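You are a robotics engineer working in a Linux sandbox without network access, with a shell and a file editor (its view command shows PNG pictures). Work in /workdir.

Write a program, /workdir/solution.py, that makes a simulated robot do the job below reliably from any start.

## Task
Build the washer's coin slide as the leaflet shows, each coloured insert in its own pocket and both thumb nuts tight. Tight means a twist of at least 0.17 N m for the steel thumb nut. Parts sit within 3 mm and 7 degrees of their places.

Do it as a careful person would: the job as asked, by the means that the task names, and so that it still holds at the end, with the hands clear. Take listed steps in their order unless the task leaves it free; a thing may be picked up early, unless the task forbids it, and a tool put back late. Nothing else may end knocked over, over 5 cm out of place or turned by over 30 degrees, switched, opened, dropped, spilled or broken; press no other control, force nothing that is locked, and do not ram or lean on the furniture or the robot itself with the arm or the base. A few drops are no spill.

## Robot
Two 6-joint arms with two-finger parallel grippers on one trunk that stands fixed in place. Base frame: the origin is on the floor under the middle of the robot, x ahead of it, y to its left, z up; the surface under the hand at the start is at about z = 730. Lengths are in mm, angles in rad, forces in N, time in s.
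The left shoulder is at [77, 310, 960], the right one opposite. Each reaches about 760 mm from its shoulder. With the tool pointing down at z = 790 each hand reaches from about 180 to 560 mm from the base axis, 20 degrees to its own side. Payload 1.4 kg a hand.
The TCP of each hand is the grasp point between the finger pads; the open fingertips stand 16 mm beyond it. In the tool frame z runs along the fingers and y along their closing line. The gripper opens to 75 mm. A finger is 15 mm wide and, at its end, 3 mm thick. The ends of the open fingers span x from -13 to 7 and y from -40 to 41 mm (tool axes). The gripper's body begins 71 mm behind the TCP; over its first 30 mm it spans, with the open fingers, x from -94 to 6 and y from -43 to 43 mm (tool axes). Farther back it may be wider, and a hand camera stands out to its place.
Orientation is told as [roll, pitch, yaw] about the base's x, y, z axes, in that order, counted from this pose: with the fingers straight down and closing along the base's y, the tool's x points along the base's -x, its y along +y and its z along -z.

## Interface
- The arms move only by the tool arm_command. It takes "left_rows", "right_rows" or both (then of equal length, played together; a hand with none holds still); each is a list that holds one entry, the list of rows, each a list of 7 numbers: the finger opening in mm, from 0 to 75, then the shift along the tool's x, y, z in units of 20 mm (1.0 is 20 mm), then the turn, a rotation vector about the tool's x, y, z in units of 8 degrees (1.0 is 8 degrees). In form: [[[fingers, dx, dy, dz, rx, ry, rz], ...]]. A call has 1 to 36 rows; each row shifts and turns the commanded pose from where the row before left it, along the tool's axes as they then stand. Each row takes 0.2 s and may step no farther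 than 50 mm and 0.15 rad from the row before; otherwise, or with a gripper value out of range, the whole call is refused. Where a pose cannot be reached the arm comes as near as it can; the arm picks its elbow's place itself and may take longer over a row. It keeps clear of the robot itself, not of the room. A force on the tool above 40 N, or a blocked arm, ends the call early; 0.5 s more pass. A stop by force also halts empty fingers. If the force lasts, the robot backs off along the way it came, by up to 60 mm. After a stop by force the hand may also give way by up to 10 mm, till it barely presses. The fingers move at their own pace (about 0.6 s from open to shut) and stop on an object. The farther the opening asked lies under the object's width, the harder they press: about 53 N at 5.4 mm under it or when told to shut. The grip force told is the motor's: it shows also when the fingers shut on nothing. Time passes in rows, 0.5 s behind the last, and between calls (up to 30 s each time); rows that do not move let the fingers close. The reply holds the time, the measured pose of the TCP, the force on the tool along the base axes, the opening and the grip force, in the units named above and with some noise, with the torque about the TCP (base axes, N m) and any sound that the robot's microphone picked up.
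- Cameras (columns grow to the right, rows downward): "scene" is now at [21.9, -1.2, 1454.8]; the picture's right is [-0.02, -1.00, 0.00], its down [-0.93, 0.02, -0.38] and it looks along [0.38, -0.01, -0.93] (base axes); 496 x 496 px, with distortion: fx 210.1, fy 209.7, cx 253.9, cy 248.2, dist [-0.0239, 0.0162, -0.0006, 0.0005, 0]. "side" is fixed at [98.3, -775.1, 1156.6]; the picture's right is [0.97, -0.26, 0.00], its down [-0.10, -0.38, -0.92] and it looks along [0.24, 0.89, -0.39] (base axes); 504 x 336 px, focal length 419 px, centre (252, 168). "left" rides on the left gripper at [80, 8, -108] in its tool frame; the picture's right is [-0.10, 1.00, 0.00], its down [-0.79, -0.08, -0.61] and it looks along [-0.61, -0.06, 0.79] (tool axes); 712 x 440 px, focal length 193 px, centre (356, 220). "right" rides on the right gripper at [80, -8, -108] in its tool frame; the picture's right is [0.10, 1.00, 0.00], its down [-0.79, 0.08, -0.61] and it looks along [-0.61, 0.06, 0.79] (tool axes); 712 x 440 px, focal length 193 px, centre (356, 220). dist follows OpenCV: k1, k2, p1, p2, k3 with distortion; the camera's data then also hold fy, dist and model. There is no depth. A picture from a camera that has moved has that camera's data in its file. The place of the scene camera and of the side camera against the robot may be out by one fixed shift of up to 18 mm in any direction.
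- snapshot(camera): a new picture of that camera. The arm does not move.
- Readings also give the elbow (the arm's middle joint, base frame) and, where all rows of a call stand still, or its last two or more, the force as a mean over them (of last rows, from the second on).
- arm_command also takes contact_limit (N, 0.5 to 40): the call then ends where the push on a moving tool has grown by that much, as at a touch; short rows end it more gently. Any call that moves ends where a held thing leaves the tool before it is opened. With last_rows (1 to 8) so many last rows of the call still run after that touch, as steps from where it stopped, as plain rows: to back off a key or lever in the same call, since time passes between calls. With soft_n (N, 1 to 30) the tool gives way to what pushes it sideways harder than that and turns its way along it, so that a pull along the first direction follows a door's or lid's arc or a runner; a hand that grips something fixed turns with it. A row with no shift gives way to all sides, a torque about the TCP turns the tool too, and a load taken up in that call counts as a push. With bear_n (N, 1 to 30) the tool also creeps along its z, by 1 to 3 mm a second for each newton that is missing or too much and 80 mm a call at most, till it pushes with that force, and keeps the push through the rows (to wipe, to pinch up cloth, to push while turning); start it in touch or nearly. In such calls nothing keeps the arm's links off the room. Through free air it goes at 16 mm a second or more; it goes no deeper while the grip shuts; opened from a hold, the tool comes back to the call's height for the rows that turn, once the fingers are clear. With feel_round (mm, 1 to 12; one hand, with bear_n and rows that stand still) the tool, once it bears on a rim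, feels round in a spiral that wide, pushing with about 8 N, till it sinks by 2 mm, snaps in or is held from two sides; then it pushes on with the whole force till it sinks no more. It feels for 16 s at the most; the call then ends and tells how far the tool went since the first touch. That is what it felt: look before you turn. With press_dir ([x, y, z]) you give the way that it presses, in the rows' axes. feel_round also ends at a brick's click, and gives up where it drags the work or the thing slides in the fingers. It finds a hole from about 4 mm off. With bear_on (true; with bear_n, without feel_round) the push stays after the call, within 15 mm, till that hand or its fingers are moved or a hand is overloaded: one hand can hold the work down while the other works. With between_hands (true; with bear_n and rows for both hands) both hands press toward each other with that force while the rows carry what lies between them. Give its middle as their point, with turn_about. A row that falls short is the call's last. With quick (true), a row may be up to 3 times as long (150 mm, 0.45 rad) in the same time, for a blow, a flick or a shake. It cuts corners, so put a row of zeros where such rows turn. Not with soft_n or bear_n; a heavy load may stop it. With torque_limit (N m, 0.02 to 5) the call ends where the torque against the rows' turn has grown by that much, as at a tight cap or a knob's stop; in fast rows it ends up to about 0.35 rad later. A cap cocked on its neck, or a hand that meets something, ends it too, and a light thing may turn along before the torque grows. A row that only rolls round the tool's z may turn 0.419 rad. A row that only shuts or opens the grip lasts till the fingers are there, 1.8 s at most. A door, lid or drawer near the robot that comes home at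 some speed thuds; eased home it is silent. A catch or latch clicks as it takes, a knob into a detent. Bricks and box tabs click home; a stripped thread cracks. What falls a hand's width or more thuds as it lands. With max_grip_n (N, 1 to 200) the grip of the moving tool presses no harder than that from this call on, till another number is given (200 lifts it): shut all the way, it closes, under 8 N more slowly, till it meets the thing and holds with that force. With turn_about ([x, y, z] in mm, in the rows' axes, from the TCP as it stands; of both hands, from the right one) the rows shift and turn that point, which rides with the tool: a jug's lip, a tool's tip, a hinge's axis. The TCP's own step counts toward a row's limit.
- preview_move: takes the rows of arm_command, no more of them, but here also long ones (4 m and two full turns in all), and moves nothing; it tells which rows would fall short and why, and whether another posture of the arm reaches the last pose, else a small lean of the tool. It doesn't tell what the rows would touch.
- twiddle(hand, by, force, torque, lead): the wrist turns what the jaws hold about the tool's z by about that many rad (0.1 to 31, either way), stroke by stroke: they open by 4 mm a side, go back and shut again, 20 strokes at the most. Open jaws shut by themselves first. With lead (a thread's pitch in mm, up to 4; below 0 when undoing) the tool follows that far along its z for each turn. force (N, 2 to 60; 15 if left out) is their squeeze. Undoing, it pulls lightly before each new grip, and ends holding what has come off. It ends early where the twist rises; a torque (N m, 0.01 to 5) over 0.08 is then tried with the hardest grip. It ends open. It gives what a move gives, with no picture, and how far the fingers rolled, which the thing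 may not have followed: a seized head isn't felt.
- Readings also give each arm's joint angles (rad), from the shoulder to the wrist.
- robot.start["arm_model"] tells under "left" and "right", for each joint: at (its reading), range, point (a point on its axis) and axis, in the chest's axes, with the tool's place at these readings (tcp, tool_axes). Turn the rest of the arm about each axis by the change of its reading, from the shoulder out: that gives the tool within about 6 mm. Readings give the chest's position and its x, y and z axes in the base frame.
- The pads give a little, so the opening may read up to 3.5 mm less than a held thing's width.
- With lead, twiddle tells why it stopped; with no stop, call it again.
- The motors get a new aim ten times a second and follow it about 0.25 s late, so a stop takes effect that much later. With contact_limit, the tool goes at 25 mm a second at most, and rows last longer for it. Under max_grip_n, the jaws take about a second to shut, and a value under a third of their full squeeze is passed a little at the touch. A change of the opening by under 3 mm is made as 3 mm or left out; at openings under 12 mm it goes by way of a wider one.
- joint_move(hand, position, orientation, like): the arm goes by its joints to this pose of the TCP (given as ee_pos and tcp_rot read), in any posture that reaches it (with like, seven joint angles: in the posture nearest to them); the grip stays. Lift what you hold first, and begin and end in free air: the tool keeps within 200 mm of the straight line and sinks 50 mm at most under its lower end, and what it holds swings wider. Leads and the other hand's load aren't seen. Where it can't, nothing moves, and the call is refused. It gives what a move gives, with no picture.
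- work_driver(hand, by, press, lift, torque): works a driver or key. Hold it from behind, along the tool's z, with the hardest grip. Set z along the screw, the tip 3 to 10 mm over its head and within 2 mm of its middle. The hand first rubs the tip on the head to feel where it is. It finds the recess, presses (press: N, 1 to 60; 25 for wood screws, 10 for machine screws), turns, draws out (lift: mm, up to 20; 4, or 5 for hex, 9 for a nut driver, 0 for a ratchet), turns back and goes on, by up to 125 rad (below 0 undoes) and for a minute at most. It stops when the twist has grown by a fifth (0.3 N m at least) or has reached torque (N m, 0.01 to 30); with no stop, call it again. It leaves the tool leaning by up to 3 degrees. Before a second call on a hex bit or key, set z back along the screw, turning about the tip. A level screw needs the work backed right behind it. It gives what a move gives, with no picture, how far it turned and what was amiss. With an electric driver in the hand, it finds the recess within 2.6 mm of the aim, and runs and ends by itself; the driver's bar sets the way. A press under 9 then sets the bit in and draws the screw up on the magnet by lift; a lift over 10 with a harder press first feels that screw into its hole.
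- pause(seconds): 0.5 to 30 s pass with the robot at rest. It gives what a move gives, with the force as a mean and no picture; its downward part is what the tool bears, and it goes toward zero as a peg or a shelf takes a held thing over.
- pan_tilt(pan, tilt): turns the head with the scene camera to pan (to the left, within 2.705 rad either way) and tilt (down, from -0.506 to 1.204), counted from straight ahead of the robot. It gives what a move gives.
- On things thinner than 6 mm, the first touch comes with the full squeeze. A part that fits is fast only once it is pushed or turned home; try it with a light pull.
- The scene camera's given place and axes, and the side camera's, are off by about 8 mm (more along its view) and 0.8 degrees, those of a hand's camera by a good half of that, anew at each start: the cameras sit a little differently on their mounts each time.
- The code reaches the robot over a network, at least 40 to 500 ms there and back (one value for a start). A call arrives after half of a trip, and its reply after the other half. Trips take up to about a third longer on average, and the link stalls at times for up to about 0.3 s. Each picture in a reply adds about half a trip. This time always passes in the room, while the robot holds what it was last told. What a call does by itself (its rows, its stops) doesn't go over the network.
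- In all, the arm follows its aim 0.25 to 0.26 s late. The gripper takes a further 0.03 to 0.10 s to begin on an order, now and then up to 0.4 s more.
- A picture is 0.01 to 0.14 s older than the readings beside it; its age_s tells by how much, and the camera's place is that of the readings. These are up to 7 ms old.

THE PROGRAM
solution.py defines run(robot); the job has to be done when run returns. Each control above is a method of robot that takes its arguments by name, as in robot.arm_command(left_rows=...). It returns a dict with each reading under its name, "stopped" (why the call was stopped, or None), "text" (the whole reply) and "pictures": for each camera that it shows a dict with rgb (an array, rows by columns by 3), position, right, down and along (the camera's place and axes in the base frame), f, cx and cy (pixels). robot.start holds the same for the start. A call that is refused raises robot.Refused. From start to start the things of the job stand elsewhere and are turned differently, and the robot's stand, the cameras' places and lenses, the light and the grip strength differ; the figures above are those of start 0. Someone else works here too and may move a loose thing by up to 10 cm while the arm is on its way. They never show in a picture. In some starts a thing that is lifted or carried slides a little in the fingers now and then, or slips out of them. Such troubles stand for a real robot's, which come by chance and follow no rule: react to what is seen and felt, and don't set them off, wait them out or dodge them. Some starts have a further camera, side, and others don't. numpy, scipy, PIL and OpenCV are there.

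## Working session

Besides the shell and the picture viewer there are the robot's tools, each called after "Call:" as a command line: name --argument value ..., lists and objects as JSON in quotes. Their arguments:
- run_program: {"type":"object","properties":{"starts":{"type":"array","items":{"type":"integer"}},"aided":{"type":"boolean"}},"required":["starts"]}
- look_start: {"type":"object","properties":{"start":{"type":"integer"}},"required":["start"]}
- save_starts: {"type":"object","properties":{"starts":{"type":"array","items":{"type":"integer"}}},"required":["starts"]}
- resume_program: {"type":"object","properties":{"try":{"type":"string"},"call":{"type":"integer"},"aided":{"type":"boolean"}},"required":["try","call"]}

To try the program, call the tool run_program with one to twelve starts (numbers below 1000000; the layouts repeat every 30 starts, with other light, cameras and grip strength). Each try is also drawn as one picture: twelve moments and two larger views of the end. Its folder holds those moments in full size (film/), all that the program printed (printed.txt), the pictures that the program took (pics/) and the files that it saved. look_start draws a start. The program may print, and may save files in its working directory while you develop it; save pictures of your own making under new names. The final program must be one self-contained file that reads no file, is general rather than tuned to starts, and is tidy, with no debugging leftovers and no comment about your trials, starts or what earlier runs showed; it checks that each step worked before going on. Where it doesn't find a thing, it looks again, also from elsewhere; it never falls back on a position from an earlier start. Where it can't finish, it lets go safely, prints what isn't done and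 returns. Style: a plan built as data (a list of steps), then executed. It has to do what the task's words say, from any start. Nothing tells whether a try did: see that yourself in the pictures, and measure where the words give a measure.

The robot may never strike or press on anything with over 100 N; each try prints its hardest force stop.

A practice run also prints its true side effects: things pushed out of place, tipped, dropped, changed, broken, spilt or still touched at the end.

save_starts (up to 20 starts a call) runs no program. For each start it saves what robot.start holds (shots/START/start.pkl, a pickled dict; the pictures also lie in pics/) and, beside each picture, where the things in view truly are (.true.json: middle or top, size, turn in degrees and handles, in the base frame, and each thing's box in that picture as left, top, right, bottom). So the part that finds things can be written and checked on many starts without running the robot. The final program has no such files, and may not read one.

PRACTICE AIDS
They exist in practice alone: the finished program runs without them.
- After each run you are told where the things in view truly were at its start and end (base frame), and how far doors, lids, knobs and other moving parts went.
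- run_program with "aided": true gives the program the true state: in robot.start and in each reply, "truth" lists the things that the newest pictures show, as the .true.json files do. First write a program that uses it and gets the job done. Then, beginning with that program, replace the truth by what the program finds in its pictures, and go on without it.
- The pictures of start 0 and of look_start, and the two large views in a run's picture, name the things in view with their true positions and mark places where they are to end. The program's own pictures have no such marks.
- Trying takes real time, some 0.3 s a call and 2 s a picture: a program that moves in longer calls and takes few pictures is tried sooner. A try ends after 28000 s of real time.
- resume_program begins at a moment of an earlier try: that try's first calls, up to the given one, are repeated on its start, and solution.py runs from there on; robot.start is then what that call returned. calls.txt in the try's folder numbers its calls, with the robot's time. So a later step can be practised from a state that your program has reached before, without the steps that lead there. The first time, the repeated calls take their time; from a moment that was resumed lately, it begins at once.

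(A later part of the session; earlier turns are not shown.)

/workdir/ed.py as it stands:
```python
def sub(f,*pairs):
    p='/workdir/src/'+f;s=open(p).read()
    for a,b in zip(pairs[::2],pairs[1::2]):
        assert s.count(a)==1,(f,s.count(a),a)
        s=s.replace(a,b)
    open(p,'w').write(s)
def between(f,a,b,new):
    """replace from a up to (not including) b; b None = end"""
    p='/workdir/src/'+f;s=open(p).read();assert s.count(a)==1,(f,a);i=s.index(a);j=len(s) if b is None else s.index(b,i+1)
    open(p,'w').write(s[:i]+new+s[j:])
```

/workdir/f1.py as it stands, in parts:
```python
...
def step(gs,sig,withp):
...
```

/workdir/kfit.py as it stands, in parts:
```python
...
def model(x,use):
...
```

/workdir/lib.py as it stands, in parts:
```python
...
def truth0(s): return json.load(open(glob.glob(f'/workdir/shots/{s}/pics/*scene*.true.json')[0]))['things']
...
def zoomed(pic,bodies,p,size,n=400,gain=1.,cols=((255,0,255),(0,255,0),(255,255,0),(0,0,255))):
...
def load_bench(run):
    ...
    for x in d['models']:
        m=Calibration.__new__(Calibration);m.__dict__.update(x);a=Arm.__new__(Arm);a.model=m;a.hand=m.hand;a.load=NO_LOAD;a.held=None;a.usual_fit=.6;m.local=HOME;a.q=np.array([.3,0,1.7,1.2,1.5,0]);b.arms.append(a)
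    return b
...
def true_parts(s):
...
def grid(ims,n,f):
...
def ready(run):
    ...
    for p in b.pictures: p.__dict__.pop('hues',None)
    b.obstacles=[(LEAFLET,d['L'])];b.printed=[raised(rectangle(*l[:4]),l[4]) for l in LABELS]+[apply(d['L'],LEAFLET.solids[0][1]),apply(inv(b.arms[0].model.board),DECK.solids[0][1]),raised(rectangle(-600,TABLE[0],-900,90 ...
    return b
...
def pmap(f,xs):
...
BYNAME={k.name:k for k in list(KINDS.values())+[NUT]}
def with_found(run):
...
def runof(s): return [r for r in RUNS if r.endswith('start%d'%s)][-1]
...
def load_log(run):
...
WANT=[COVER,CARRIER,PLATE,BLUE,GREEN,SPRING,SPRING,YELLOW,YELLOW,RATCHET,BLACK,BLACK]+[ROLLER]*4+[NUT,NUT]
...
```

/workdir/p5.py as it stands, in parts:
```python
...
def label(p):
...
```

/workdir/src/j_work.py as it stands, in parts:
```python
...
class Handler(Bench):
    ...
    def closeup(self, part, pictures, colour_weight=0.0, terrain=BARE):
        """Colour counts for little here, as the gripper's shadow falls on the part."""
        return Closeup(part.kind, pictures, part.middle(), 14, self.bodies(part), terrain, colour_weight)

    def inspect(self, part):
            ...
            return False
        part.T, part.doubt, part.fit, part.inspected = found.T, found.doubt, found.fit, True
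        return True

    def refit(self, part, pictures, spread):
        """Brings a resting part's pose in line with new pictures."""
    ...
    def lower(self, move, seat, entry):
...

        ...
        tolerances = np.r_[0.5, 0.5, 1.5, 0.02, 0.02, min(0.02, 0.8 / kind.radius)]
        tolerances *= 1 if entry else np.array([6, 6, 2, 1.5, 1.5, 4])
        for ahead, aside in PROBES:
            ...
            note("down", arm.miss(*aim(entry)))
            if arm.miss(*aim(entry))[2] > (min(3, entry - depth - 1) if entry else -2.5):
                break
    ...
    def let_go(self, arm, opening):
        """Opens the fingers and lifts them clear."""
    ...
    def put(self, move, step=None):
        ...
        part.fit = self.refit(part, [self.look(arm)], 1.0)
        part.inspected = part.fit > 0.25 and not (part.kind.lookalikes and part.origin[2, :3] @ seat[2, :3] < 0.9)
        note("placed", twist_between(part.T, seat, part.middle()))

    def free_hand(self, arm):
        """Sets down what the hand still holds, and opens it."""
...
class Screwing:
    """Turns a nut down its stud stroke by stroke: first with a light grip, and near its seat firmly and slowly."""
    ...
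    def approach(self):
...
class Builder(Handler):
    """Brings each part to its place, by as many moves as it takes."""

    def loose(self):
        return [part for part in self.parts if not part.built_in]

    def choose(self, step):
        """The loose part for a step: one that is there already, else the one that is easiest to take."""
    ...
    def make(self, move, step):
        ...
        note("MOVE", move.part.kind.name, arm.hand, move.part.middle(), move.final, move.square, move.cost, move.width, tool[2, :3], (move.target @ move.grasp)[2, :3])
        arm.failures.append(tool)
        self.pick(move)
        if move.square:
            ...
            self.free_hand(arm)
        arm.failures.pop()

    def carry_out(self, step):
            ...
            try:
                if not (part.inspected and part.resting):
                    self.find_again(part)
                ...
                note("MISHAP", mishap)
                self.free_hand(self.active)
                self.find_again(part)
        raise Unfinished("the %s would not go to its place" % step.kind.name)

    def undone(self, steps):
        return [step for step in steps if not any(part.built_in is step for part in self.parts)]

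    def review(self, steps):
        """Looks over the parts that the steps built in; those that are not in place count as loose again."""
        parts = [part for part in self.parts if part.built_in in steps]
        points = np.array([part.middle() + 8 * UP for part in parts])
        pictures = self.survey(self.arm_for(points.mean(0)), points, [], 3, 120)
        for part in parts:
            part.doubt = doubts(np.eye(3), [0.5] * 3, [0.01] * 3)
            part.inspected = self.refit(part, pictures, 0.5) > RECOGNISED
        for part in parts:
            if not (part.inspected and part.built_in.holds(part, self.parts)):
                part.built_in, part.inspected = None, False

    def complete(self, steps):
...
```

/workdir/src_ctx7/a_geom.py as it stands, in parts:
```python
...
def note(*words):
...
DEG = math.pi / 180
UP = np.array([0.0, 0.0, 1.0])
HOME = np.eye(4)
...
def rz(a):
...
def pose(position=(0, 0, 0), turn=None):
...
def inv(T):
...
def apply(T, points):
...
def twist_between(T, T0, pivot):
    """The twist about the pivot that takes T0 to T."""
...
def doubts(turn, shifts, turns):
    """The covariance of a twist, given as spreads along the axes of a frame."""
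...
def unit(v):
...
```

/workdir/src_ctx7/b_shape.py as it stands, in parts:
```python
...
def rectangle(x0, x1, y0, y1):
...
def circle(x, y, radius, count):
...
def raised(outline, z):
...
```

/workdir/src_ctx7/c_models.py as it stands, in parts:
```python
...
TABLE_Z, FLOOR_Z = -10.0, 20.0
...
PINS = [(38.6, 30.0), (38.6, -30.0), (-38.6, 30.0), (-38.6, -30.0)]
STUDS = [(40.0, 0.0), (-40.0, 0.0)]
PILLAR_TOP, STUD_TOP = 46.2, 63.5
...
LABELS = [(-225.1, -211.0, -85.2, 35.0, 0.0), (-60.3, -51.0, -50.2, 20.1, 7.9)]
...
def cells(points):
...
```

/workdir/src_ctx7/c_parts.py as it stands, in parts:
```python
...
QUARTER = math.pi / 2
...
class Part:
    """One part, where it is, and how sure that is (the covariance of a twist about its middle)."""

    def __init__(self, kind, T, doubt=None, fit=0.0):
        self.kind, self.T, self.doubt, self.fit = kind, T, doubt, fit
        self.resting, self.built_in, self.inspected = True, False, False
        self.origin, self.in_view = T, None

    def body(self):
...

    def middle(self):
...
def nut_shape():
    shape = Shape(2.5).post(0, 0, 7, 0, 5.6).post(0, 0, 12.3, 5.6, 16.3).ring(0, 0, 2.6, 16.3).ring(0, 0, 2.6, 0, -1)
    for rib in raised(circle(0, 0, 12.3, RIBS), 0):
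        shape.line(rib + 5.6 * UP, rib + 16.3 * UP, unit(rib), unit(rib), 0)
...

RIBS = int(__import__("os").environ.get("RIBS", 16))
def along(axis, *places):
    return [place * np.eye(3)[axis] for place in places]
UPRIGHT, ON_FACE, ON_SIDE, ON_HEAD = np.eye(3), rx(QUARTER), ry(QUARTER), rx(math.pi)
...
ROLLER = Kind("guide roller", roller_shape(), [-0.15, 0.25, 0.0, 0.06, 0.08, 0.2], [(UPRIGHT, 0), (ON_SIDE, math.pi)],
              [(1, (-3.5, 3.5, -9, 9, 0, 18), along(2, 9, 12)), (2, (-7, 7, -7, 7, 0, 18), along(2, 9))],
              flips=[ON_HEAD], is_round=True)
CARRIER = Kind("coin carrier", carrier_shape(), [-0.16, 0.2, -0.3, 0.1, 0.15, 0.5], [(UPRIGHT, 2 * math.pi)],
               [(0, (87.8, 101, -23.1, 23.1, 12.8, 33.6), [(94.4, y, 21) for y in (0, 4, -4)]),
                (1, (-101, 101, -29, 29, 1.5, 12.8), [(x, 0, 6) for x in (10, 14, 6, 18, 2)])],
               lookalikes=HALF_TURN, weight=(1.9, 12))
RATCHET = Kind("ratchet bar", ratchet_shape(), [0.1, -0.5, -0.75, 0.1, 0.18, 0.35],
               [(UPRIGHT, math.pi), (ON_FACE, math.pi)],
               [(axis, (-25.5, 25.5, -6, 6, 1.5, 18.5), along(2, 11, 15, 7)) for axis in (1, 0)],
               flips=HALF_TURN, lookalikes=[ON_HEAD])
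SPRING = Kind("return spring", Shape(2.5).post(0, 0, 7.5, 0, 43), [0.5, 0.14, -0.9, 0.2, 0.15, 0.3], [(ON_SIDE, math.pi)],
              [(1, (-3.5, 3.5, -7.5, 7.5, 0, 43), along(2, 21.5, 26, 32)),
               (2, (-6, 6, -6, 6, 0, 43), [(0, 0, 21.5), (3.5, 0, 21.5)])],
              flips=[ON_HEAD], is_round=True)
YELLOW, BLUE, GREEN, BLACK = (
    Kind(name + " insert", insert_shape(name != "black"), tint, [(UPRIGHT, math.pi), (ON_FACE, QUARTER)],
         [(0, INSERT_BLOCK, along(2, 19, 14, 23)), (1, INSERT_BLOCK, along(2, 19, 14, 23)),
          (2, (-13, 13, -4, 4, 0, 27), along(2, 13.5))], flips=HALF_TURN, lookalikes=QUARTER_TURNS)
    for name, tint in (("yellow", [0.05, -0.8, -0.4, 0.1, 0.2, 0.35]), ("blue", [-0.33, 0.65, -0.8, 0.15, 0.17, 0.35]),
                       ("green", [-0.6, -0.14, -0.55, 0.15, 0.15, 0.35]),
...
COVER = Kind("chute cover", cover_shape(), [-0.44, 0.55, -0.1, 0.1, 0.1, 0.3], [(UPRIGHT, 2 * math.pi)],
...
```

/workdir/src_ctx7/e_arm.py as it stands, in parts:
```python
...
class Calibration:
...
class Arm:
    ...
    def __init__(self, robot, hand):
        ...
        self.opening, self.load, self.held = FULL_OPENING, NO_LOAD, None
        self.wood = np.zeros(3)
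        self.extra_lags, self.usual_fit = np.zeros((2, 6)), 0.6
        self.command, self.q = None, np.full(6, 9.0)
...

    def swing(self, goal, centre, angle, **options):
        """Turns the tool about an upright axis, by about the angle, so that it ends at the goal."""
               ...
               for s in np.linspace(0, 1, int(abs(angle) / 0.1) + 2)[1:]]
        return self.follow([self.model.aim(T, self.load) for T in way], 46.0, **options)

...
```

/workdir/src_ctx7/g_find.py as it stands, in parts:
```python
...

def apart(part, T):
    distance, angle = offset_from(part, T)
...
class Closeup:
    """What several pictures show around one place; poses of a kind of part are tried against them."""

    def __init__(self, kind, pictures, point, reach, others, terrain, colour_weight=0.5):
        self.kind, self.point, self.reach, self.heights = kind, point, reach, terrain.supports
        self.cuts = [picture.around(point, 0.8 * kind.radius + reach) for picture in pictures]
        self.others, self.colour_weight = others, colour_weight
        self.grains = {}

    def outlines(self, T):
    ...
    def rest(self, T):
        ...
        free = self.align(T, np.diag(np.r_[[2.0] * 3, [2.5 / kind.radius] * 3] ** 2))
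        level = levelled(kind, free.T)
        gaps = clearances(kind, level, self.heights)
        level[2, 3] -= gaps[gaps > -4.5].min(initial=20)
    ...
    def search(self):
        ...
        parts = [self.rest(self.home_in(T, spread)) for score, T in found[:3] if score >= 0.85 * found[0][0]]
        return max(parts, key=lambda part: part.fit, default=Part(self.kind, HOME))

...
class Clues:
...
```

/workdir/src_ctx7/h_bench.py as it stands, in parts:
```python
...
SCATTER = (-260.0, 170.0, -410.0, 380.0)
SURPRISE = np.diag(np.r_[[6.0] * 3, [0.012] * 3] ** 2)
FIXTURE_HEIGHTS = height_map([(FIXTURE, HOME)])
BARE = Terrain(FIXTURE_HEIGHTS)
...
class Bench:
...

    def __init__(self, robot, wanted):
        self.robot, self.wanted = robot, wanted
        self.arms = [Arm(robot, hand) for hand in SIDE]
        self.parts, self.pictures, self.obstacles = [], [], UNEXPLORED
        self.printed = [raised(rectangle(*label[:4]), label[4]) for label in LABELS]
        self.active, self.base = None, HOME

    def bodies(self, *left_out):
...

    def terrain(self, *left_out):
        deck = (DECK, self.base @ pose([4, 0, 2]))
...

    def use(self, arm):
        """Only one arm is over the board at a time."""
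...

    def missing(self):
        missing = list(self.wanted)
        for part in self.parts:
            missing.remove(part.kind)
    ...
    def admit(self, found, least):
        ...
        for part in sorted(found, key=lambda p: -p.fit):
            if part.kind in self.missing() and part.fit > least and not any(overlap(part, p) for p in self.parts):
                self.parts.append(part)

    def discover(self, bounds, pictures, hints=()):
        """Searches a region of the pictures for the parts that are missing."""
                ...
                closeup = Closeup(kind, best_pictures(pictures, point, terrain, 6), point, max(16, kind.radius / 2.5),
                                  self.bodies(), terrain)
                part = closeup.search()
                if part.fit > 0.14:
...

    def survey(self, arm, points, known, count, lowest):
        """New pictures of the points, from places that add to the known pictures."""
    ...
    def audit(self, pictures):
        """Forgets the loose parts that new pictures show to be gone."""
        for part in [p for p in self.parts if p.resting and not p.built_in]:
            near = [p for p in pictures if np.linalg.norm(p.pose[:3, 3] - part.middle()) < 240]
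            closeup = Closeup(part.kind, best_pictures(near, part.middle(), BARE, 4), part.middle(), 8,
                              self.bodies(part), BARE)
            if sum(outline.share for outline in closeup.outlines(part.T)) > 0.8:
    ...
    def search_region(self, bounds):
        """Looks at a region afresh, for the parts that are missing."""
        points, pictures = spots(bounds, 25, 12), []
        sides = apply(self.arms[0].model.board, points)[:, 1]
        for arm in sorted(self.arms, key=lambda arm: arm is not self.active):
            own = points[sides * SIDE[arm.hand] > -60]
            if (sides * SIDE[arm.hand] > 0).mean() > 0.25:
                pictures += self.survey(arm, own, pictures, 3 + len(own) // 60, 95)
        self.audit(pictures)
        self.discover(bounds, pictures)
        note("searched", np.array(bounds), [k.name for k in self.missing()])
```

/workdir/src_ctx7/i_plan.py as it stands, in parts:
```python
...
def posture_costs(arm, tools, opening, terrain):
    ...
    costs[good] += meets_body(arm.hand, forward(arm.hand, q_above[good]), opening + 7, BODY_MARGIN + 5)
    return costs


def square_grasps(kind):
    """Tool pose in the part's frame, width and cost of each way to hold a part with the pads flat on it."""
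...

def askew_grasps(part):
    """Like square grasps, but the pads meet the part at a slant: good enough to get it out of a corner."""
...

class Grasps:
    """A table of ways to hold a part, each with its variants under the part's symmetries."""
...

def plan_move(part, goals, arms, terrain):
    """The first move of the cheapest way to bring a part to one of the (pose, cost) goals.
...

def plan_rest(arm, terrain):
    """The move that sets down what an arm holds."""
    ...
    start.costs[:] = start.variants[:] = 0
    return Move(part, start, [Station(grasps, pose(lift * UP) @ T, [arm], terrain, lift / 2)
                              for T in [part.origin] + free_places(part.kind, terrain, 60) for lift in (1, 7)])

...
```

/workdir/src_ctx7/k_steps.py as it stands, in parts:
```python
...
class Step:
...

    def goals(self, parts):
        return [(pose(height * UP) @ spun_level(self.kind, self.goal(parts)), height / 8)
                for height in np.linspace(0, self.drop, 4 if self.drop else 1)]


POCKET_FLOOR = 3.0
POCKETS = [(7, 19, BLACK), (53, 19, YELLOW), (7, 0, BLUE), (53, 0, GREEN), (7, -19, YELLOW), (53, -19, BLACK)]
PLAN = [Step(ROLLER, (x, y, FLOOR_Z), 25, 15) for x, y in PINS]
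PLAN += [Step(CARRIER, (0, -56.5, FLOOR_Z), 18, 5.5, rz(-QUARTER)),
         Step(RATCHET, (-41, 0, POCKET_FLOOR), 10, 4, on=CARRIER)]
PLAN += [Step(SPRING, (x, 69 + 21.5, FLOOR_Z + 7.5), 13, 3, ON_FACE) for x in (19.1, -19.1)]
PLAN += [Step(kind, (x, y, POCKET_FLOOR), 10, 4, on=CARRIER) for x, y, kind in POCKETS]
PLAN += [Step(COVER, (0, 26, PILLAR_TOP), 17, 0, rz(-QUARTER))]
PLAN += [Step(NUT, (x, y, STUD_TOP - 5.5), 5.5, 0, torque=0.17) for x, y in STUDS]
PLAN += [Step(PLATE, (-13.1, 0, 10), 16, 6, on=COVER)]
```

```bash
cd /workdir && cat > e1.py <<'E'
from ed import *
sub('c_parts.py','''RIBS = int(__import__("os").environ.get("RIBS", 16))
''','','circle(0, 0, 12.3, RIBS)','circle(0, 0, 12.3, 10)',
'''        self.resting, self.built_in, self.inspected = True, False, False
        self.origin, self.in_view = T, None
''','''        self.resting, self.certain, self.inspected = True, False, False
        self.origin, self.in_view, self.built_in = T, None, None
''',
'''    """One part, where it is, and how sure that is (the covariance of a twist about its middle)."""''',
'''    """One part, where it is, and how sure that is (the covariance of a twist about its middle).

    origin: where it was last taken from. in_view: its pose in the camera's axes while it is held.
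    built_in: the step that it has served."""''')
sub('e_arm.py','''        self.wood = np.zeros(3)
''','''        self.wood, self.failures = np.zeros(3), []
''','def swing(self, goal, centre, angle, **options):','def swing(self, goal, centre, angle, pace, **options):','for T in way], 46.0, **options)','for T in way], pace, **options)')
sub('i_plan.py','''    return costs


def square_grasps''','''    for failed in arm.failures:
        offsets = inv(failed) @ tools
        costs += 2.0 * (np.linalg.norm(offsets[:, :3, 3], axis=1) < 30) * (np.trace(offsets, axis1=1, axis2=2) > 3.75)
    return costs


def square_grasps''')
between('i_plan.py','def askew_grasps','class Grasps','''def facing(kind, direction):
    """Normal, width and points to aim at, of the pair of faces that lies most nearly across a direction."""
    normals = np.diag(np.sign(direction))
    if kind.is_round:
        normals[1] = unit(direction * [1, 1, 0])
    axis, block, aims = max(kind.grips, key=lambda grip: normals[grip[0]] @ direction)
    return normals[axis], block[2 * axis + 1] - block[2 * axis], aims


def askew_grasps(part):
    """Like square grasps, but the pads meet the part at a slant: good enough to get it out of a corner."""
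    found = []
    for turn in Rotation.random(40000, random_state=0).as_matrix():
        if turn[2, 2] < -0.5 and abs(turn[2, 1]) < 0.55:
            turn = part.T[:3, :3].T @ turn
            normal, _, aims = facing(part.kind, turn[:, 1])
            if normal @ turn[:, 1] > 0.86:
                G = pose(aims[0] + (3 - TIP) * turn[:, 2], turn)
                near = apply(inv(G), part.kind.points)
                width = 2 * math.ceil(np.abs(near[(np.abs(near[:, 0] + 6) < 16) & (near[:, 2] < TIP + 2), 1]).max())
                found.append((G, width, 30 * (1 - normal @ turn[:, 1])))
    return found


''')
between('i_plan.py','def plan_move','def plan_rest','''def plan_move(part, goals, arms, terrain, final=True):
    """The first move of the cheapest way to bring a part to one of the (pose, cost) goals.

    Where no one grasp serves at both ends, the way leads over places on the board."""
    kind, grasps = part.kind, grasps_of(part.kind)
    start = Station(grasps, spun_level(kind, part.T), arms, terrain)
    ends = [Station(grasps, T, arms, terrain, cost, final) for T, cost in goals]
    move = Move(part, start, ends)
    if move.cost <= start.costs.min() + min(end.costs.min() + end.onward for end in ends) + REGRASP_COST:
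        return move
    places = free_places(kind, terrain, 300) + [part.T @ turn for turn in kind.lookalikes if kind.weight]
    stops = [Station(grasps, T, arms, terrain, np.inf) for T in places]
    for _ in range(3):
        onward = np.min([end.costs + end.onward for end in ends + stops], 0)
        for stop in stops:
            stop.onward = (stop.costs + grasps.costs + onward).min() + REGRASP_COST
    return Move(part, start, ends + stops)


def plan_escape(part, arms, terrain):
    """A move that only lifts a part out of a corner."""
    start = Station(Grasps(askew_grasps(part), HOME[None], False), part.T, arms, terrain)
    return Move(part, start, [start])


''')
sub('i_plan.py','''    return Move(part, start, [Station(grasps, pose(lift * UP) @ T, [arm], terrain, lift / 2)
                              for T in [part.origin] + free_places(part.kind, terrain, 60) for lift in (1, 7)])''',
'''    places = [(part.origin, 0 if part.kind.weight else 5)] + [(T, 0) for T in free_places(part.kind, terrain, 150)]
    return Move(part, start, [Station(grasps, pose(lift * UP) @ T, [arm], terrain, cost + lift / 2)
                              for T, cost in places for lift in (0, 6)])''')
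sub('g_find.py','''    """What several pictures show around one place; poses of a kind of part are tried against them."""

    def __init__(self, kind, pictures, point, reach, others, terrain, colour_weight=0.5):
''','''    """What several pictures show around one place; poses of a kind of part are tried against them.

    seats: the poses in which such a part sits when it is built in."""

    def __init__(self, kind, pictures, point, reach, others, terrain, seats, colour_weight=0.5):
''','''        self.grains = {}
''','''        self.seats = [T for T in seats if np.linalg.norm((apply(T, kind.middle) - point)[:2]) < reach]
        self.grains = {}
''','''        level = levelled(kind, free.T)
''','''        if any(offset_from(free, seat)[0] < 3 for seat in self.seats):
            return free
        level = levelled(kind, free.T)
''','''        return max(parts, key=lambda part: part.fit, default=Part(self.kind, HOME))''',
'''        parts += [self.rest(seat) for seat in self.seats]
        return max(parts, key=lambda part: part.fit, default=Part(self.kind, HOME))''')
sub('h_bench.py','''SURPRISE =''','''NEAR_TABLE = (-260.0, 200.0, -560.0, 540.0)
SEARCH_ORDER = [COVER, CARRIER, PLATE, BLUE, GREEN, SPRING, YELLOW, RATCHET, BLACK, ROLLER, NUT]
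SURPRISE =''','''    def __init__(self, robot, wanted):
        self.robot, self.wanted = robot, wanted
''','''    def __init__(self, robot, plan):
        self.robot, self.plan = robot, plan
''','self.parts, self.pictures, self.obstacles = [], [], UNEXPLORED','self.parts, self.phantoms, self.pictures, self.obstacles = [], [], [], UNEXPLORED',
'''    def missing(self):
        missing = list(self.wanted)
''','''    def undone(self, steps):
        return [step for step in steps if not any(part.built_in is step for part in self.parts)]

    def seats(self, kind):
        return [T for step in self.undone(self.plan) if step.kind is kind for T in step.seats(self.parts)]

    def missing(self):
        missing = sorted((step.kind for step in self.plan), key=SEARCH_ORDER.index)
''','''            if part.kind in self.missing() and part.fit > least and not any(overlap(part, p) for p in self.parts):
                self.parts.append(part)
''','''            doubted = sum(kind is part.kind and np.linalg.norm(point - part.middle()) < 10 for kind, point in self.phantoms)
            clash = any(overlap(part, other) for other in self.loose())
            if part.kind in self.missing() and part.fit > least + 0.1 * doubted and not clash:
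                part.certain = part.fit > 0.33 and (part.T[2, 2] > 0.99 or not part.kind.lookalikes)
                self.parts.append(part)
''','''self.bodies(), terrain)
                part = closeup''','''self.bodies(), terrain, self.seats(kind))
                part = closeup''',
'''    def terrain(self, *left_out):''','''    def loose(self):
        return [part for part in self.parts if not part.built_in]

    def terrain(self, *left_out):''',
'''    def use(self, arm):''','''    def arm_for(self, point):
        return self.arms[int(apply(inv(self.base), point)[1] < 0)]

    def use(self, arm):''',
'''        for part in [p for p in self.parts if p.resting and not p.built_in]:''','''        for part in self.loose():''',
'''        points, pictures = spots(bounds, 25, 12), []
        sides = apply(self.arms[0].model.board, points)[:, 1]
''','''        points, pictures = spots(bounds, 25, 12), []
        sides, lowest = apply(inv(self.base), points)[:, 1], 88 + 0.4 * max(kind.radius for kind in self.missing())
''','3 + len(own) // 60, 95)','3 + len(own) // 60, lowest)',
'''        self.discover(bounds, pictures)
        note(''','''        seats = [(kind, apply(T, kind.middle)) for kind in set(self.missing()) for T in self.seats(kind)]
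        self.discover(bounds, pictures, [(kind, point) for kind, point in seats if inside(point, bounds)])
        note(''')
sub('j_work.py','''14, self.bodies(part), terrain, colour_weight)''','''14, self.bodies(part), terrain, self.seats(part.kind), colour_weight)''',
'''        part.T, part.doubt, part.fit, part.inspected = found.T, found.doubt, found.fit, True
''','''        part.T, part.doubt, part.fit = found.T, found.doubt, found.fit
        part.certain = part.inspected = True
''','''        part.inspected = part.fit > 0.25 and not (part.kind.lookalikes and part.origin[2, :3] @ seat[2, :3] < 0.9)
''','''        turned_over = part.kind.lookalikes and part.origin[2, :3] @ seat[2, :3] < 0.8
        part.certain = part.fit > 0.25 and is_at(part, seat) and not turned_over
''','np.array([6, 6, 2, 1.5, 1.5, 4])','np.array([6, 6, 1, 1.5, 1.5, 4])','if entry else -2.5)','if entry else -1.5)',
'''    def loose(self):
        return [part for part in self.parts if not part.built_in]

''','','''    def undone(self, steps):
        return [step for step in steps if not any(part.built_in is step for part in self.parts)]

''','','''        arm.failures.append(tool)
''','','''        arm.failures.pop()
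''','','''if not (part.inspected and part.resting):''','if not (part.certain and part.resting):',
'''                self.free_hand(self.active)
''','''                self.active.failures.append(self.active.tool())
                self.free_hand(self.active)
''','part.inspected = self.refit(part, pictures, 0.5)','part.certain = self.refit(part, pictures, 0.5)','if not (part.inspected and part.built_in','if not (part.certain and part.built_in','part.built_in, part.inspected = None, False','part.built_in, part.certain = None, False')
sub('g_find.py','''def apart(part, T):''','''def is_at(part, T):
    distance, angle = offset_from(part, T)
    return distance < 2.8 and angle < 6.5 * DEG


def apart(part, T):''')
between('k_steps.py','    def goals(self',None,'''    def goals(self, parts):
        """Poses at which the part may be let go of, each with its cost."""
        return [(pose(height * UP) @ spun_level(self.kind, self.goal(parts)), height / 8)
                for height in np.linspace(0, self.drop, 4 if self.drop else 1)]

    def seats(self, parts):
        """Poses at which the part counts as placed; a nut may be anywhere along its thread."""
        return [pose(-depth * UP) @ self.goal(parts) for depth in ((0, 3, 6) if self.torque else (0,))]

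    def holds(self, part, parts):
        return any(is_at(part, seat) for seat in self.seats(parts))


POCKET_FLOOR = 3.0
POCKETS = [(7, 19, BLACK), (53, 19, YELLOW), (7, 0, BLUE), (53, 0, GREEN), (7, -19, YELLOW), (53, -19, BLACK)]
INNER_STEPS = [*(Step(ROLLER, (x, y, FLOOR_Z), 25, 15) for x, y in PINS),
               Step(CARRIER, (0, -56.5, FLOOR_Z), 18, 5.5, rz(-QUARTER)),
               Step(RATCHET, (-41, 0, POCKET_FLOOR), 10, 4, on=CARRIER),
               *(Step(SPRING, (x, 69 + 21.5, FLOOR_Z + 7.5), 13, 3, ON_FACE) for x in (19.1, -19.1)),
               *(Step(kind, (x, y, POCKET_FLOOR), 10, 4, on=CARRIER) for x, y, kind in POCKETS)]
OUTER_STEPS = [Step(COVER, (0, 26, PILLAR_TOP), 17, 0, rz(-QUARTER)),
               *(Step(NUT, (x, y, STUD_TOP - 5.5), 5.5, 0, torque=0.17) for x, y in STUDS),
               Step(PLATE, (-13.1, 0, 10), 16, 6, on=COVER)]
PLAN = INNER_STEPS + OUTER_STEPS
''')
E
python e1.py && cat > exp_a.py <<'E'

def ladder(b):
    nut=[p for p in b.parts if p.kind is NUT and p.built_in][-1]
    s=Screwing(b,nut);s.approach();arm=s.arm
    arm.settle(nut.T @ s.grasp, TIP * UP, np.array([1.5, 1.5, 1.5, 0.04, 0.04, 0.2]), 3)
    arm.grip(0,max_grip_n=200);start=arm.tool()
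    for a in (3,6,9,12,16,20,25):
        s.turn(arm.tool(),a*DEG,6.0)
        note('LADDER',a,-twist_between(arm.tool(),start,s.axis)[5]/DEG,arm.reply['text'][-200:].replace('\n','; '),[(k,v) for k,v in arm.reply.items() if 'sound' in k or 'hear' in k])
    arm.follow([arm.q],8.0);b.let_go(arm,NUT_OPENING)
def run(robot):
    import traceback
    robot=Spy(robot);SPY.append(robot);t0=time.process_time();t1=time.time()
    b=Builder(robot,PLAN)
    try:
        b.explore()
        note('missing',[k.name for k in b.missing()])
        for steps in (INNER_STEPS,OUTER_STEPS):
            steps=[s for s in steps if PLAN.index(s) in STEPS]
            for s in list(steps):
                try: b.carry_out(s)
                except Unfinished as e: note('UNFINISHED',e);print(e);steps.remove(s)
                note('TIME',round(time.time()-t1),round(time.process_time()-t0))
            if steps: b.complete(steps)
        if LADDER: ladder(b)
        b.park(b.active)
    except Exception: note(traceback.format_exc()[-900:]);print(NOTES[-1][-300:])
    dump(b)
    print('cpu',round(time.process_time()-t0),'real',round(time.time()-t1),'mishaps',[n for n in NOTES if 'MISHAP' in n])
E
echo 'STEPS=list(range(18));LADDER=True' > steps.py
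python - <<'E'
s=open('/workdir/lib.py').read()
s=s.replace("b.wanted=WANT","b.plan=PLAN;b.phantoms=[]").replace("a.held=None;","a.held=None;a.failures=[];")
open('/workdir/lib.py','w').write(s)
E
./mk.sh exp_a.py steps.py; cat t27.py; grep -h "SLID" runs/020_start*/notes.txt runs/022*/notes.txt | cut -c1-100 | head -40;  grep -h "lifted" runs/020_start*/notes.txt runs/022*/notes.txt | cut -c1-100 | awk '{print $5}' | cut -d'|' -f1 | sort -n | tr '\n' ' '
```

```text
from lib import *
WANT=[COVER,CARRIER,PLATE,BLUE,GREEN,SPRING,SPRING,YELLOW,YELLOW,RATCHET,BLACK,BLACK]+[ROLLER]*4+[NUT,NUT]
def go(run,show=False):
    b=ready(run);s=int(run.split('start')[1]);del LOG[:];t1=time.time()
    b.discover(SCATTER,b.pictures,[(PLATE,np.r_[HOLDER,21])]);miss=b.missing();tp=true_parts(s);bad=[];ims=[];terr=b.terrain()
    for p in b.parts:
        tilt=round(math.acos(np.clip(p.T[2,2],-1,1))/DEG)
        if p.kind is NUT:
            flag=tilt>3 or p.fit<.33
            if flag: bad.append(f'nut {p.middle().round()} t{tilt} f{p.fit:.2f}')
        else:
            e,c,yaw,tl=min(((np.linalg.norm(c-p.middle()),c,yaw,tl) for k,c,yaw,tl in tp if k is p.kind),key=lambda x:x[0])
            if p.kind is SPRING: tilt=abs(90-tilt)
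            if p.kind is ROLLER: tilt=min(tilt,180-tilt)
            dy=abs(wrap(math.atan2(p.T[1,0],p.T[0,0])-yaw))/DEG if p.kind in(COVER,CARRIER) else 0
            flag=e>6 or abs(tilt-tl)>8 or p.fit<.3 or dy>5
            if flag: bad.append(f'{p.kind.name[:7]} e{e:.0f} t{tilt}/{tl} f{p.fit:.2f}')
        if flag:
            ims+=[lab(zoomed(q,[p.body()],p.middle(),p.kind.radius*2.2+14,130),f'{s} {p.kind.name[:8]}') for q in (best_pictures(b.pictures,p.middle(),b.terrain(p),3)*3)[:2]]
    wrong=[(l[3].fit,l[0].name) for l in LOG if not any(p.kind is l[0] and np.linalg.norm(p.middle()-l[3].middle())<p.kind.radius for p in b.parts)]
    print(s,'%.0fs'%(time.time()-t1),len(LOG),'MISS',[k.name for k in miss],'| '.join(bad),'| false %.2f %s'%max(wrong),flush=True)
    pickle.dump(dict(parts=[(p.kind.name,p.T,p.fit,p.tint) for p in b.parts]),open(f'runs/{run}/found.pkl','wb'))
    return ims
if __name__=='__main__':
    grid(sum(pmap(go,sys.argv[1:] or RUNS),[])[:96],12,'v/a.png')
-3.2 -2.5 -2.4 -2.2 -1.1 -1.1 -1.0 -1.0 -0.8 -0.7 -0.6 -0.6 -0.4 0.1 0.2 0.3 0.6 0.7 0.8 1.3 1.7 2.2 2.4 3.7 4.0 5.0 6.3 9.3 12.2 
```

```bash
cd /workdir && export OMP_NUM_THREADS=1 OPENBLAS_NUM_THREADS=1 && python - <<'E'
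from ed import *
sub('h_bench.py','self.bodies(part), BARE)','self.bodies(part), BARE, [])')
E
time python t27.py
```

```text
0 17s 33 MISS [] nut [-247. -338.    2.] t90 f0.33 | false 0.21 guide roller
1 25s 47 MISS ['thumb nut']  | false 0.13 guide roller
2 23s 39 MISS [] ratchet e2 t0/0 f0.28 | false 0.18 guide roller
3 18s 32 MISS []  | false 0.14 guide roller
4 21s 36 MISS ['thumb nut']  | false 0.15 guide roller
5 19s 36 MISS [] nut [-248. -137.    2.] t90 f0.34 | false 0.18 guide roller
6 16s 33 MISS [] nut [ -61. -367.    3.] t47 f0.41 | false 0.24 guide roller
7 25s 48 MISS ['ratchet bar'] guide r e2 t90/90 f0.30| guide r e2 t90/90 f0.26 | false 0.15 thumb nut
8 17s 34 MISS [] guide r e5 t90/90 f0.27 | false 0.18 guide roller
9 19s 30 MISS [] nut [ -69. -373.    2.] t90 f0.31 | false 0.18 guide roller
10 23s 49 MISS [] return  e4 t0/143 f0.29 | false 0.17 guide roller
12 19s 36 MISS [] yellow  e1 t90/90 f0.25 | false 0.17 guide roller
11 32s 66 MISS [] return  e2 t0/113 f0.48| nut [  40. -166.   11.] t0 f0.33| yellow  e1 t0/0 f0.30| green i e1 t0/0 f0.28| black i e1 t90/90 f0.26 | false 0.16 price plate
14 20s 39 MISS [] yellow  e2 t90/90 f0.28 | false 0.15 guide roller
13 34s 69 MISS ['black insert'] nut [-182. -368.    3.] t46 f0.35| chute c e11 t10/8 f0.30| guide r e2 t90/90 f0.29 | false 0.23 blue insert
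15 19s 29 MISS [] return  e3 t0/51 f0.55| nut [-243. -236.    2.] t15 f0.32 | false 0.10 yellow insert
real	2m56.832s
user	5m43.369s
sys	0m1.757s
```

```bash
cd /workdir && export OMP_NUM_THREADS=1 OPENBLAS_NUM_THREADS=1 && cat > t54.py <<'E'
from lib import *
def go(c):
    s,kind,xy=c;kind=BYNAME[kind];b=with_found(runof(s));terr=b.terrain()
    b2=copy.copy(b);b2.parts=[p for p in b.parts if p.kind.radius>50]
    out=[]
    for bb,pr in((b2,b.printed),(b,b.printed),(b,b.printed[2:])):
        pl=Clues(b.pictures,SCATTER,bb.bodies(),pr,bb.terrain()).places(kind,terr)
        d=np.linalg.norm(pl[:,:2]-xy,axis=1);out.append([(int(k),round(d[k])) for k in np.flatnonzero(d<28)][:3])
    pt=np.r_[xy,terr.heights[cells(np.array(xy,float))]+7];P=best_pictures(b.pictures,pt,terr,6)
    p=Closeup(kind,P,pt,16,b.bodies(),terr,[]).search()
    print(s,kind.name,out,len(P),p.middle(),p.T[2,:3],p.fit,p.edge_fit,p.tint,flush=True)
    return [lab(zoomed(q,[p.body()],pt,70,200),f'{s}') for q in (P*6)[:6]]
if __name__=='__main__':
    grid(sum(pmap(go,[(1,'thumb nut',(-219,-33)),(4,'thumb nut',(106,-198)),(13,'black insert',(-13,-250)),(7,'ratchet bar',(-251,-286))]),[]),6,'v/a.png')
E
python t54.py
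```

```text
4 thumb nut [[(26, 21)], [(1, 21)], [(4, 21)]] 6 [ 102.01 -193.18   10.95] [ 0. -0.  1.] 0.3064561328589382 0.3072651108273997 [-0.1   0.19 -0.38]
1 thumb nut [[(44, 28), (50, 21), (51, 17)], [(5, 28), (11, 21), (13, 17)], [(0, 17), (1, 27), (7, 28)]] 6 [-221.19  -36.75   10.91] [-0. -0.  1.] 0.35857257811087534 0.3934321330547662 [-0.16  0.24 -0.18]
13 black insert [[(12, 5)], [(7, 5)], [(10, 5)]] 6 [ -13.88 -249.09   13.44] [0. 0. 1.] 0.3735050973025161 0.4955060196349471 [ 0.04  0.02 -1.44]
7 ratchet bar [[(0, 19)], [(0, 19)], [(0, 19)]] 6 [-251.2  -286.42   -4.04] [ 0.  1. -0.] 0.1331695887927607 0.1999271780761071 [ 0.01 -0.32 -0.36]
```

View /workdir/v/a.png

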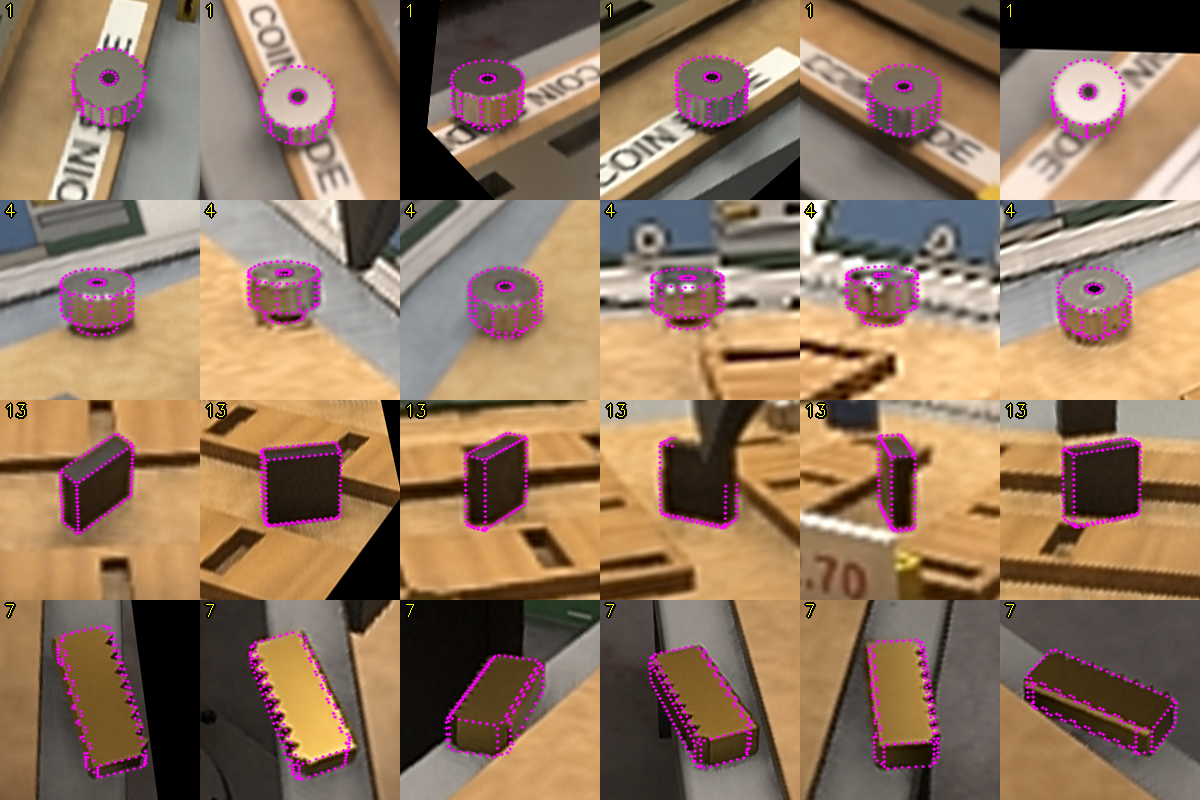

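```bash
cd /workdir && export OMP_NUM_THREADS=1 OPENBLAS_NUM_THREADS=1 && cat > t55.py <<'E'
from lib import *
print([t for t in truth0(0) if 'ratchet' in t['name']])
ims=[]
for s in (7,5,11):
    b=with_found(runof(s));b.parts=[p for p in b.parts if p.kind is not RATCHET];terr=b.terrain()
    pt=[c for k,c,_,_ in true_parts(s) if k is RATCHET][0];P=best_pictures(b.pictures,pt,terr,6)
    c=Closeup(RATCHET,P,pt,16,b.bodies(),terr,[]);p=c.either_way(c.search());print(s,p.fit,p.edge_fit,p.tint,p.middle(),[round(Closeup(RATCHET,[q],pt,16,b.bodies(),terr,[]).align(p.T,doubts(np.eye(3),[1]*3,[.01]*3)).edge_fit,2) for q in P])
    for q in P[:2]: ims+=[zoomed(q,[],p.middle(),62,330),zoomed(q,[p.body()],p.middle(),62,330)]
grid(ims,4,'v/a.png')
E
python t55.py
```

```text
[{'name': 'ratchet bar', 'centre': [271.0, -224.0, 750.0], 'size': [51.0, 12.0, 21.0], 'yaw': -96.0, 'tilt': 0, 'foot_top_z': [740.0, 761.0], 'box': [306, 256, 322, 261]}]
7 0.3646369319695861 0.5513551024604909 [ 0.01 -0.32 -0.36] [-250.71 -286.31   -4.04] [np.float64(0.63), np.float64(0.53), np.float64(0.34), np.float64(0.49), np.float64(0.5), np.float64(0.7)]
5 0.47199495302501476 0.573340981979252 [ 0.11 -0.37 -0.45] [-195.27 -373.47   -3.82] [np.float64(0.57), np.float64(0.59), np.float64(0.65), np.float64(0.62), np.float64(0.64), np.float64(0.51)]
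11 0.3594146406775528 0.5473642187520142 [ 0.   -0.33 -0.37] [-253.33 -318.9    -3.83] [np.float64(0.56), np.float64(0.5), np.float64(0.56), np.float64(0.54), np.float64(0.61), np.float64(0.61)]
```

View /workdir/v/a.png

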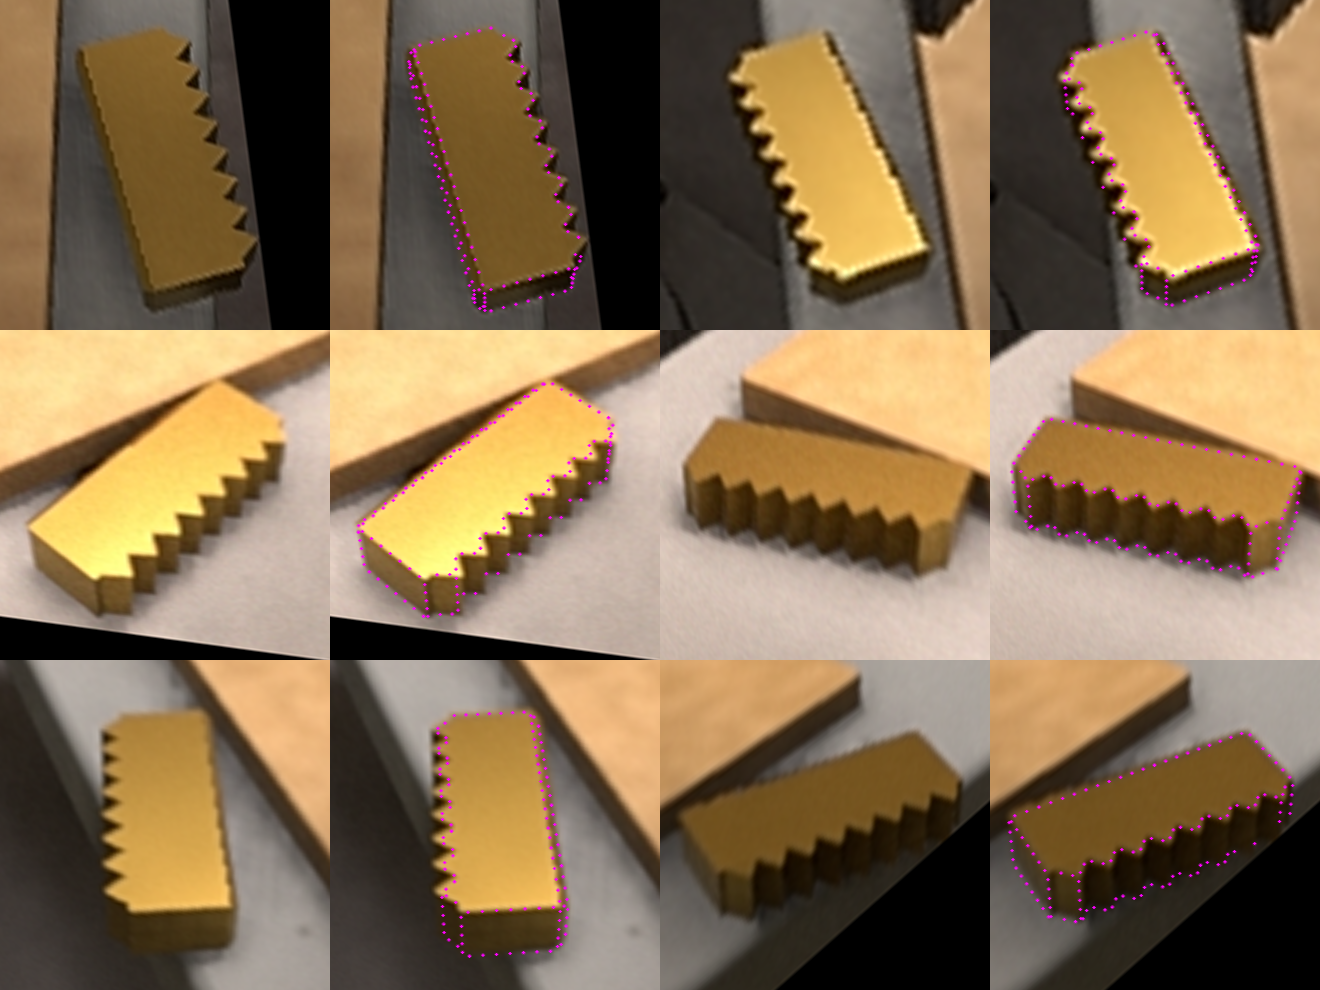

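```bash
cd /workdir && export OMP_NUM_THREADS=1 OPENBLAS_NUM_THREADS=1 && cat > e2.py <<'E'
from ed import *
sub('c_parts.py','''[0.1, -0.5, -0.75, 0.1, 0.18, 0.35],
               [(UPRIGHT, math.pi), (ON_FACE, math.pi)],''','''[0.08, -0.45, -0.65, 0.1, 0.18, 0.38],
               [(UPRIGHT, math.pi), (ON_FACE, 2 * math.pi)],''')
between('h_bench.py','    def discover','    def survey','''    def discover(self, bounds, pictures, hints):
        """Searches a region of the pictures for the parts that are missing, more thoroughly the second time."""
        found = []
        for printed, reach, spare in ((self.printed + LABEL_OUTLINES, 16, 7), (self.printed, 23, 16)):
            wanted, clues = self.missing(), None
            for kind in dict.fromkeys(wanted):
                terrain = self.terrain()
                clues = clues or Clues(pictures, bounds, self.bodies(), printed, terrain)
                places = [point for other, point in hints if other is kind] + list(clues.places(kind, terrain))
                for k, point in enumerate(places[:wanted.count(kind) + spare]):
                    closeup = Closeup(kind, best_pictures(pictures, point, terrain, 6), point,
                                      reach * max(1, kind.radius / 40), self.bodies(), terrain, self.seats(kind))
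                    part = closeup.search()
                    if part.fit > 0.1:
                        found.append(closeup.either_way(part))
                    LOG.append((kind, point, k, part))
                    self.admit([p for p in found if p.kind is kind], max(0.42 - 0.025 * k, 0.3))
                    if kind not in self.missing():
                        break
                if kind.weight:
                    clues = None
            self.admit(found, 0.25)
        self.admit(found, 0.15)

''')
sub('h_bench.py','''        self.printed = [raised(rectangle(*label[:4]), label[4]) for label in LABELS]
        self.active, self.base = None, HOME
''','''        self.active, self.base, self.printed = None, HOME, []
''','FIXTURE_HEIGHTS = ','''LABEL_OUTLINES = [raised(rectangle(*label[:4]), label[4]) for label in LABELS]
FIXTURE_HEIGHTS = ''')
E
python e2.py; time python t27.py $(python -c "
from lib import *
print(*[runof(s) for s in (1,4,7,13)])")
cat > t56.py <<'E'
# false positives on empty seats, from pictures of run 020
from lib import *
def go(run):
    d=load_log(run);seen=d['seen'];built=[];out={}
    b=Bench.__new__(Bench);b.plan=PLAN;b.parts=[]
    last={}
    for k,(w,n,name,T) in enumerate(seen):
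        p=Part(BYNAME[name],T)
        if w=='refit':
            for st in b.undone(PLAN):
                if st.kind is p.kind and st.holds(p,b.parts):
                    pics=[d['P'][n]]
                    out.setdefault(name+' TRUE',[]).append(Closeup(p.kind,pics,p.middle(),14,b.bodies(),BARE,[T],.15).rest(T).fit)
                    p.built_in=st;b.parts.append(p)
                    for s2 in b.undone(PLAN):
                        if s2.on and not any(q.kind is s2.on for q in b.parts): continue
                        for S in s2.seats(b.parts):
                            c=Closeup(s2.kind,pics,apply(S,s2.kind.middle),14,b.bodies(),BARE,[S],.15);f=c.rest(S)
                            out.setdefault(s2.kind.name,[]).append(f.fit*is_at(f,S))
                    break
    return out
if __name__=='__main__':
    R=pmap(go,['020_start12','020_start14','020_start2','022_start2','022_start14'])
    for k in sorted(set(sum([list(r) for r in R],[]))):
        v=np.sort(sum([r.get(k,[]) for r in R],[]));print(k,len(v),v[:8] if 'TRUE' in k else v[-8:])
E
python t56.py
```

```text
4 25s 37 MISS [] nut [ 102. -194.   10.] t2 f0.31 | false 0.14 thumb nut
1 34s 54 MISS []  | false 0.15 guide roller
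7 16s 31 MISS [] guide r e2 t90/90 f0.26 | false 0.15 guide roller
13 32s 61 MISS [] nut [-182. -368.    3.] t46 f0.35| guide r e2 t90/90 f0.28| black i e1 t0/0 f0.30 | false 0.13 thumb nut
black insert 21 [0.15 0.15 0.2  0.23 0.23 0.23 0.26 0.31]
black insert TRUE 1 [0.57]
blue insert 11 [0.03 0.04 0.06 0.15 0.15 0.16 0.16 0.19]
blue insert TRUE 1 [0.36]
chute cover 17 [0.06 0.06 0.08 0.08 0.09 0.13 0.14 0.17]
chute cover TRUE 3 [0.47 0.47 0.58]
coin carrier 14 [0.07 0.09 0.09 0.11 0.12 0.13 0.13 0.18]
coin carrier TRUE 3 [0.12 0.39 0.51]
green insert 12 [0.01 0.06 0.06 0.07 0.08 0.12 0.15 0.16]
guide roller 52 [0.03 0.03 0.05 0.05 0.07 0.07 0.08 0.15]
guide roller TRUE 8 [0.13 0.26 0.28 0.29 0.4  0.56 0.57 0.6 ]
price plate 8 [-0.06 -0.04 -0.02  0.    0.09  0.16  0.22  0.42]
price plate TRUE 1 [0.55]
ratchet bar 6 [0.   0.   0.   0.13 0.15 0.16]
ratchet bar TRUE 1 [0.54]
return spring 43 [0.06 0.06 0.07 0.08 0.09 0.1  0.13 0.15]
return spring TRUE 2 [0.19 0.29]
thumb nut 132 [0.16 0.27 0.3  0.31 0.38 0.4  0.5  0.5 ]
thumb nut TRUE 5 [0.38 0.41 0.44 0.46 0.47]
yellow insert 22 [0.08 0.08 0.09 0.1  0.12 0.15 0.17 0.31]
yellow insert TRUE 1 [0.39]
real	1m6.718s
user	1m46.553s
sys	0m0.792s
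```

```bash
cd /workdir && export OMP_NUM_THREADS=1 OPENBLAS_NUM_THREADS=1 && python - <<'E'
s=open('t56.py').read()
s=s.replace("append(f.fit*is_at(f,S))","append(f.fit*is_at(f,S))\n                            if f.fit*is_at(f,S)>.195: ims.append(lab(zoomed(pics[0],[f.body()],f.middle(),f.kind.radius*2+20,200),'%s %.2f %.2f s%.2f'%(s2.kind.name[:5],f.fit,f.edge_fit,c.outlines(f.T)[0].share)))")
s=s.replace("[T],.15).rest(T).fit)","[T],.15).rest(T).fit)\n                    if out[name+' TRUE'][-1]<.3: ims.append(lab(zoomed(pics[0],[p.body()],p.middle(),p.kind.radius*2+20,200),'TRUE %.2f'%out[name+' TRUE'][-1]))")
s=s.replace("built=[];","ims=[];").replace("return out","return out,ims").replace("    for k in sorted","    grid(sum([r[1] for r in R],[]),6,'v/a.png');R=[r[0] for r in R]\n    for k in sorted")
open('t56.py','w').write(s)
E
python t56.py >/dev/null
```

```text
(no output)
```

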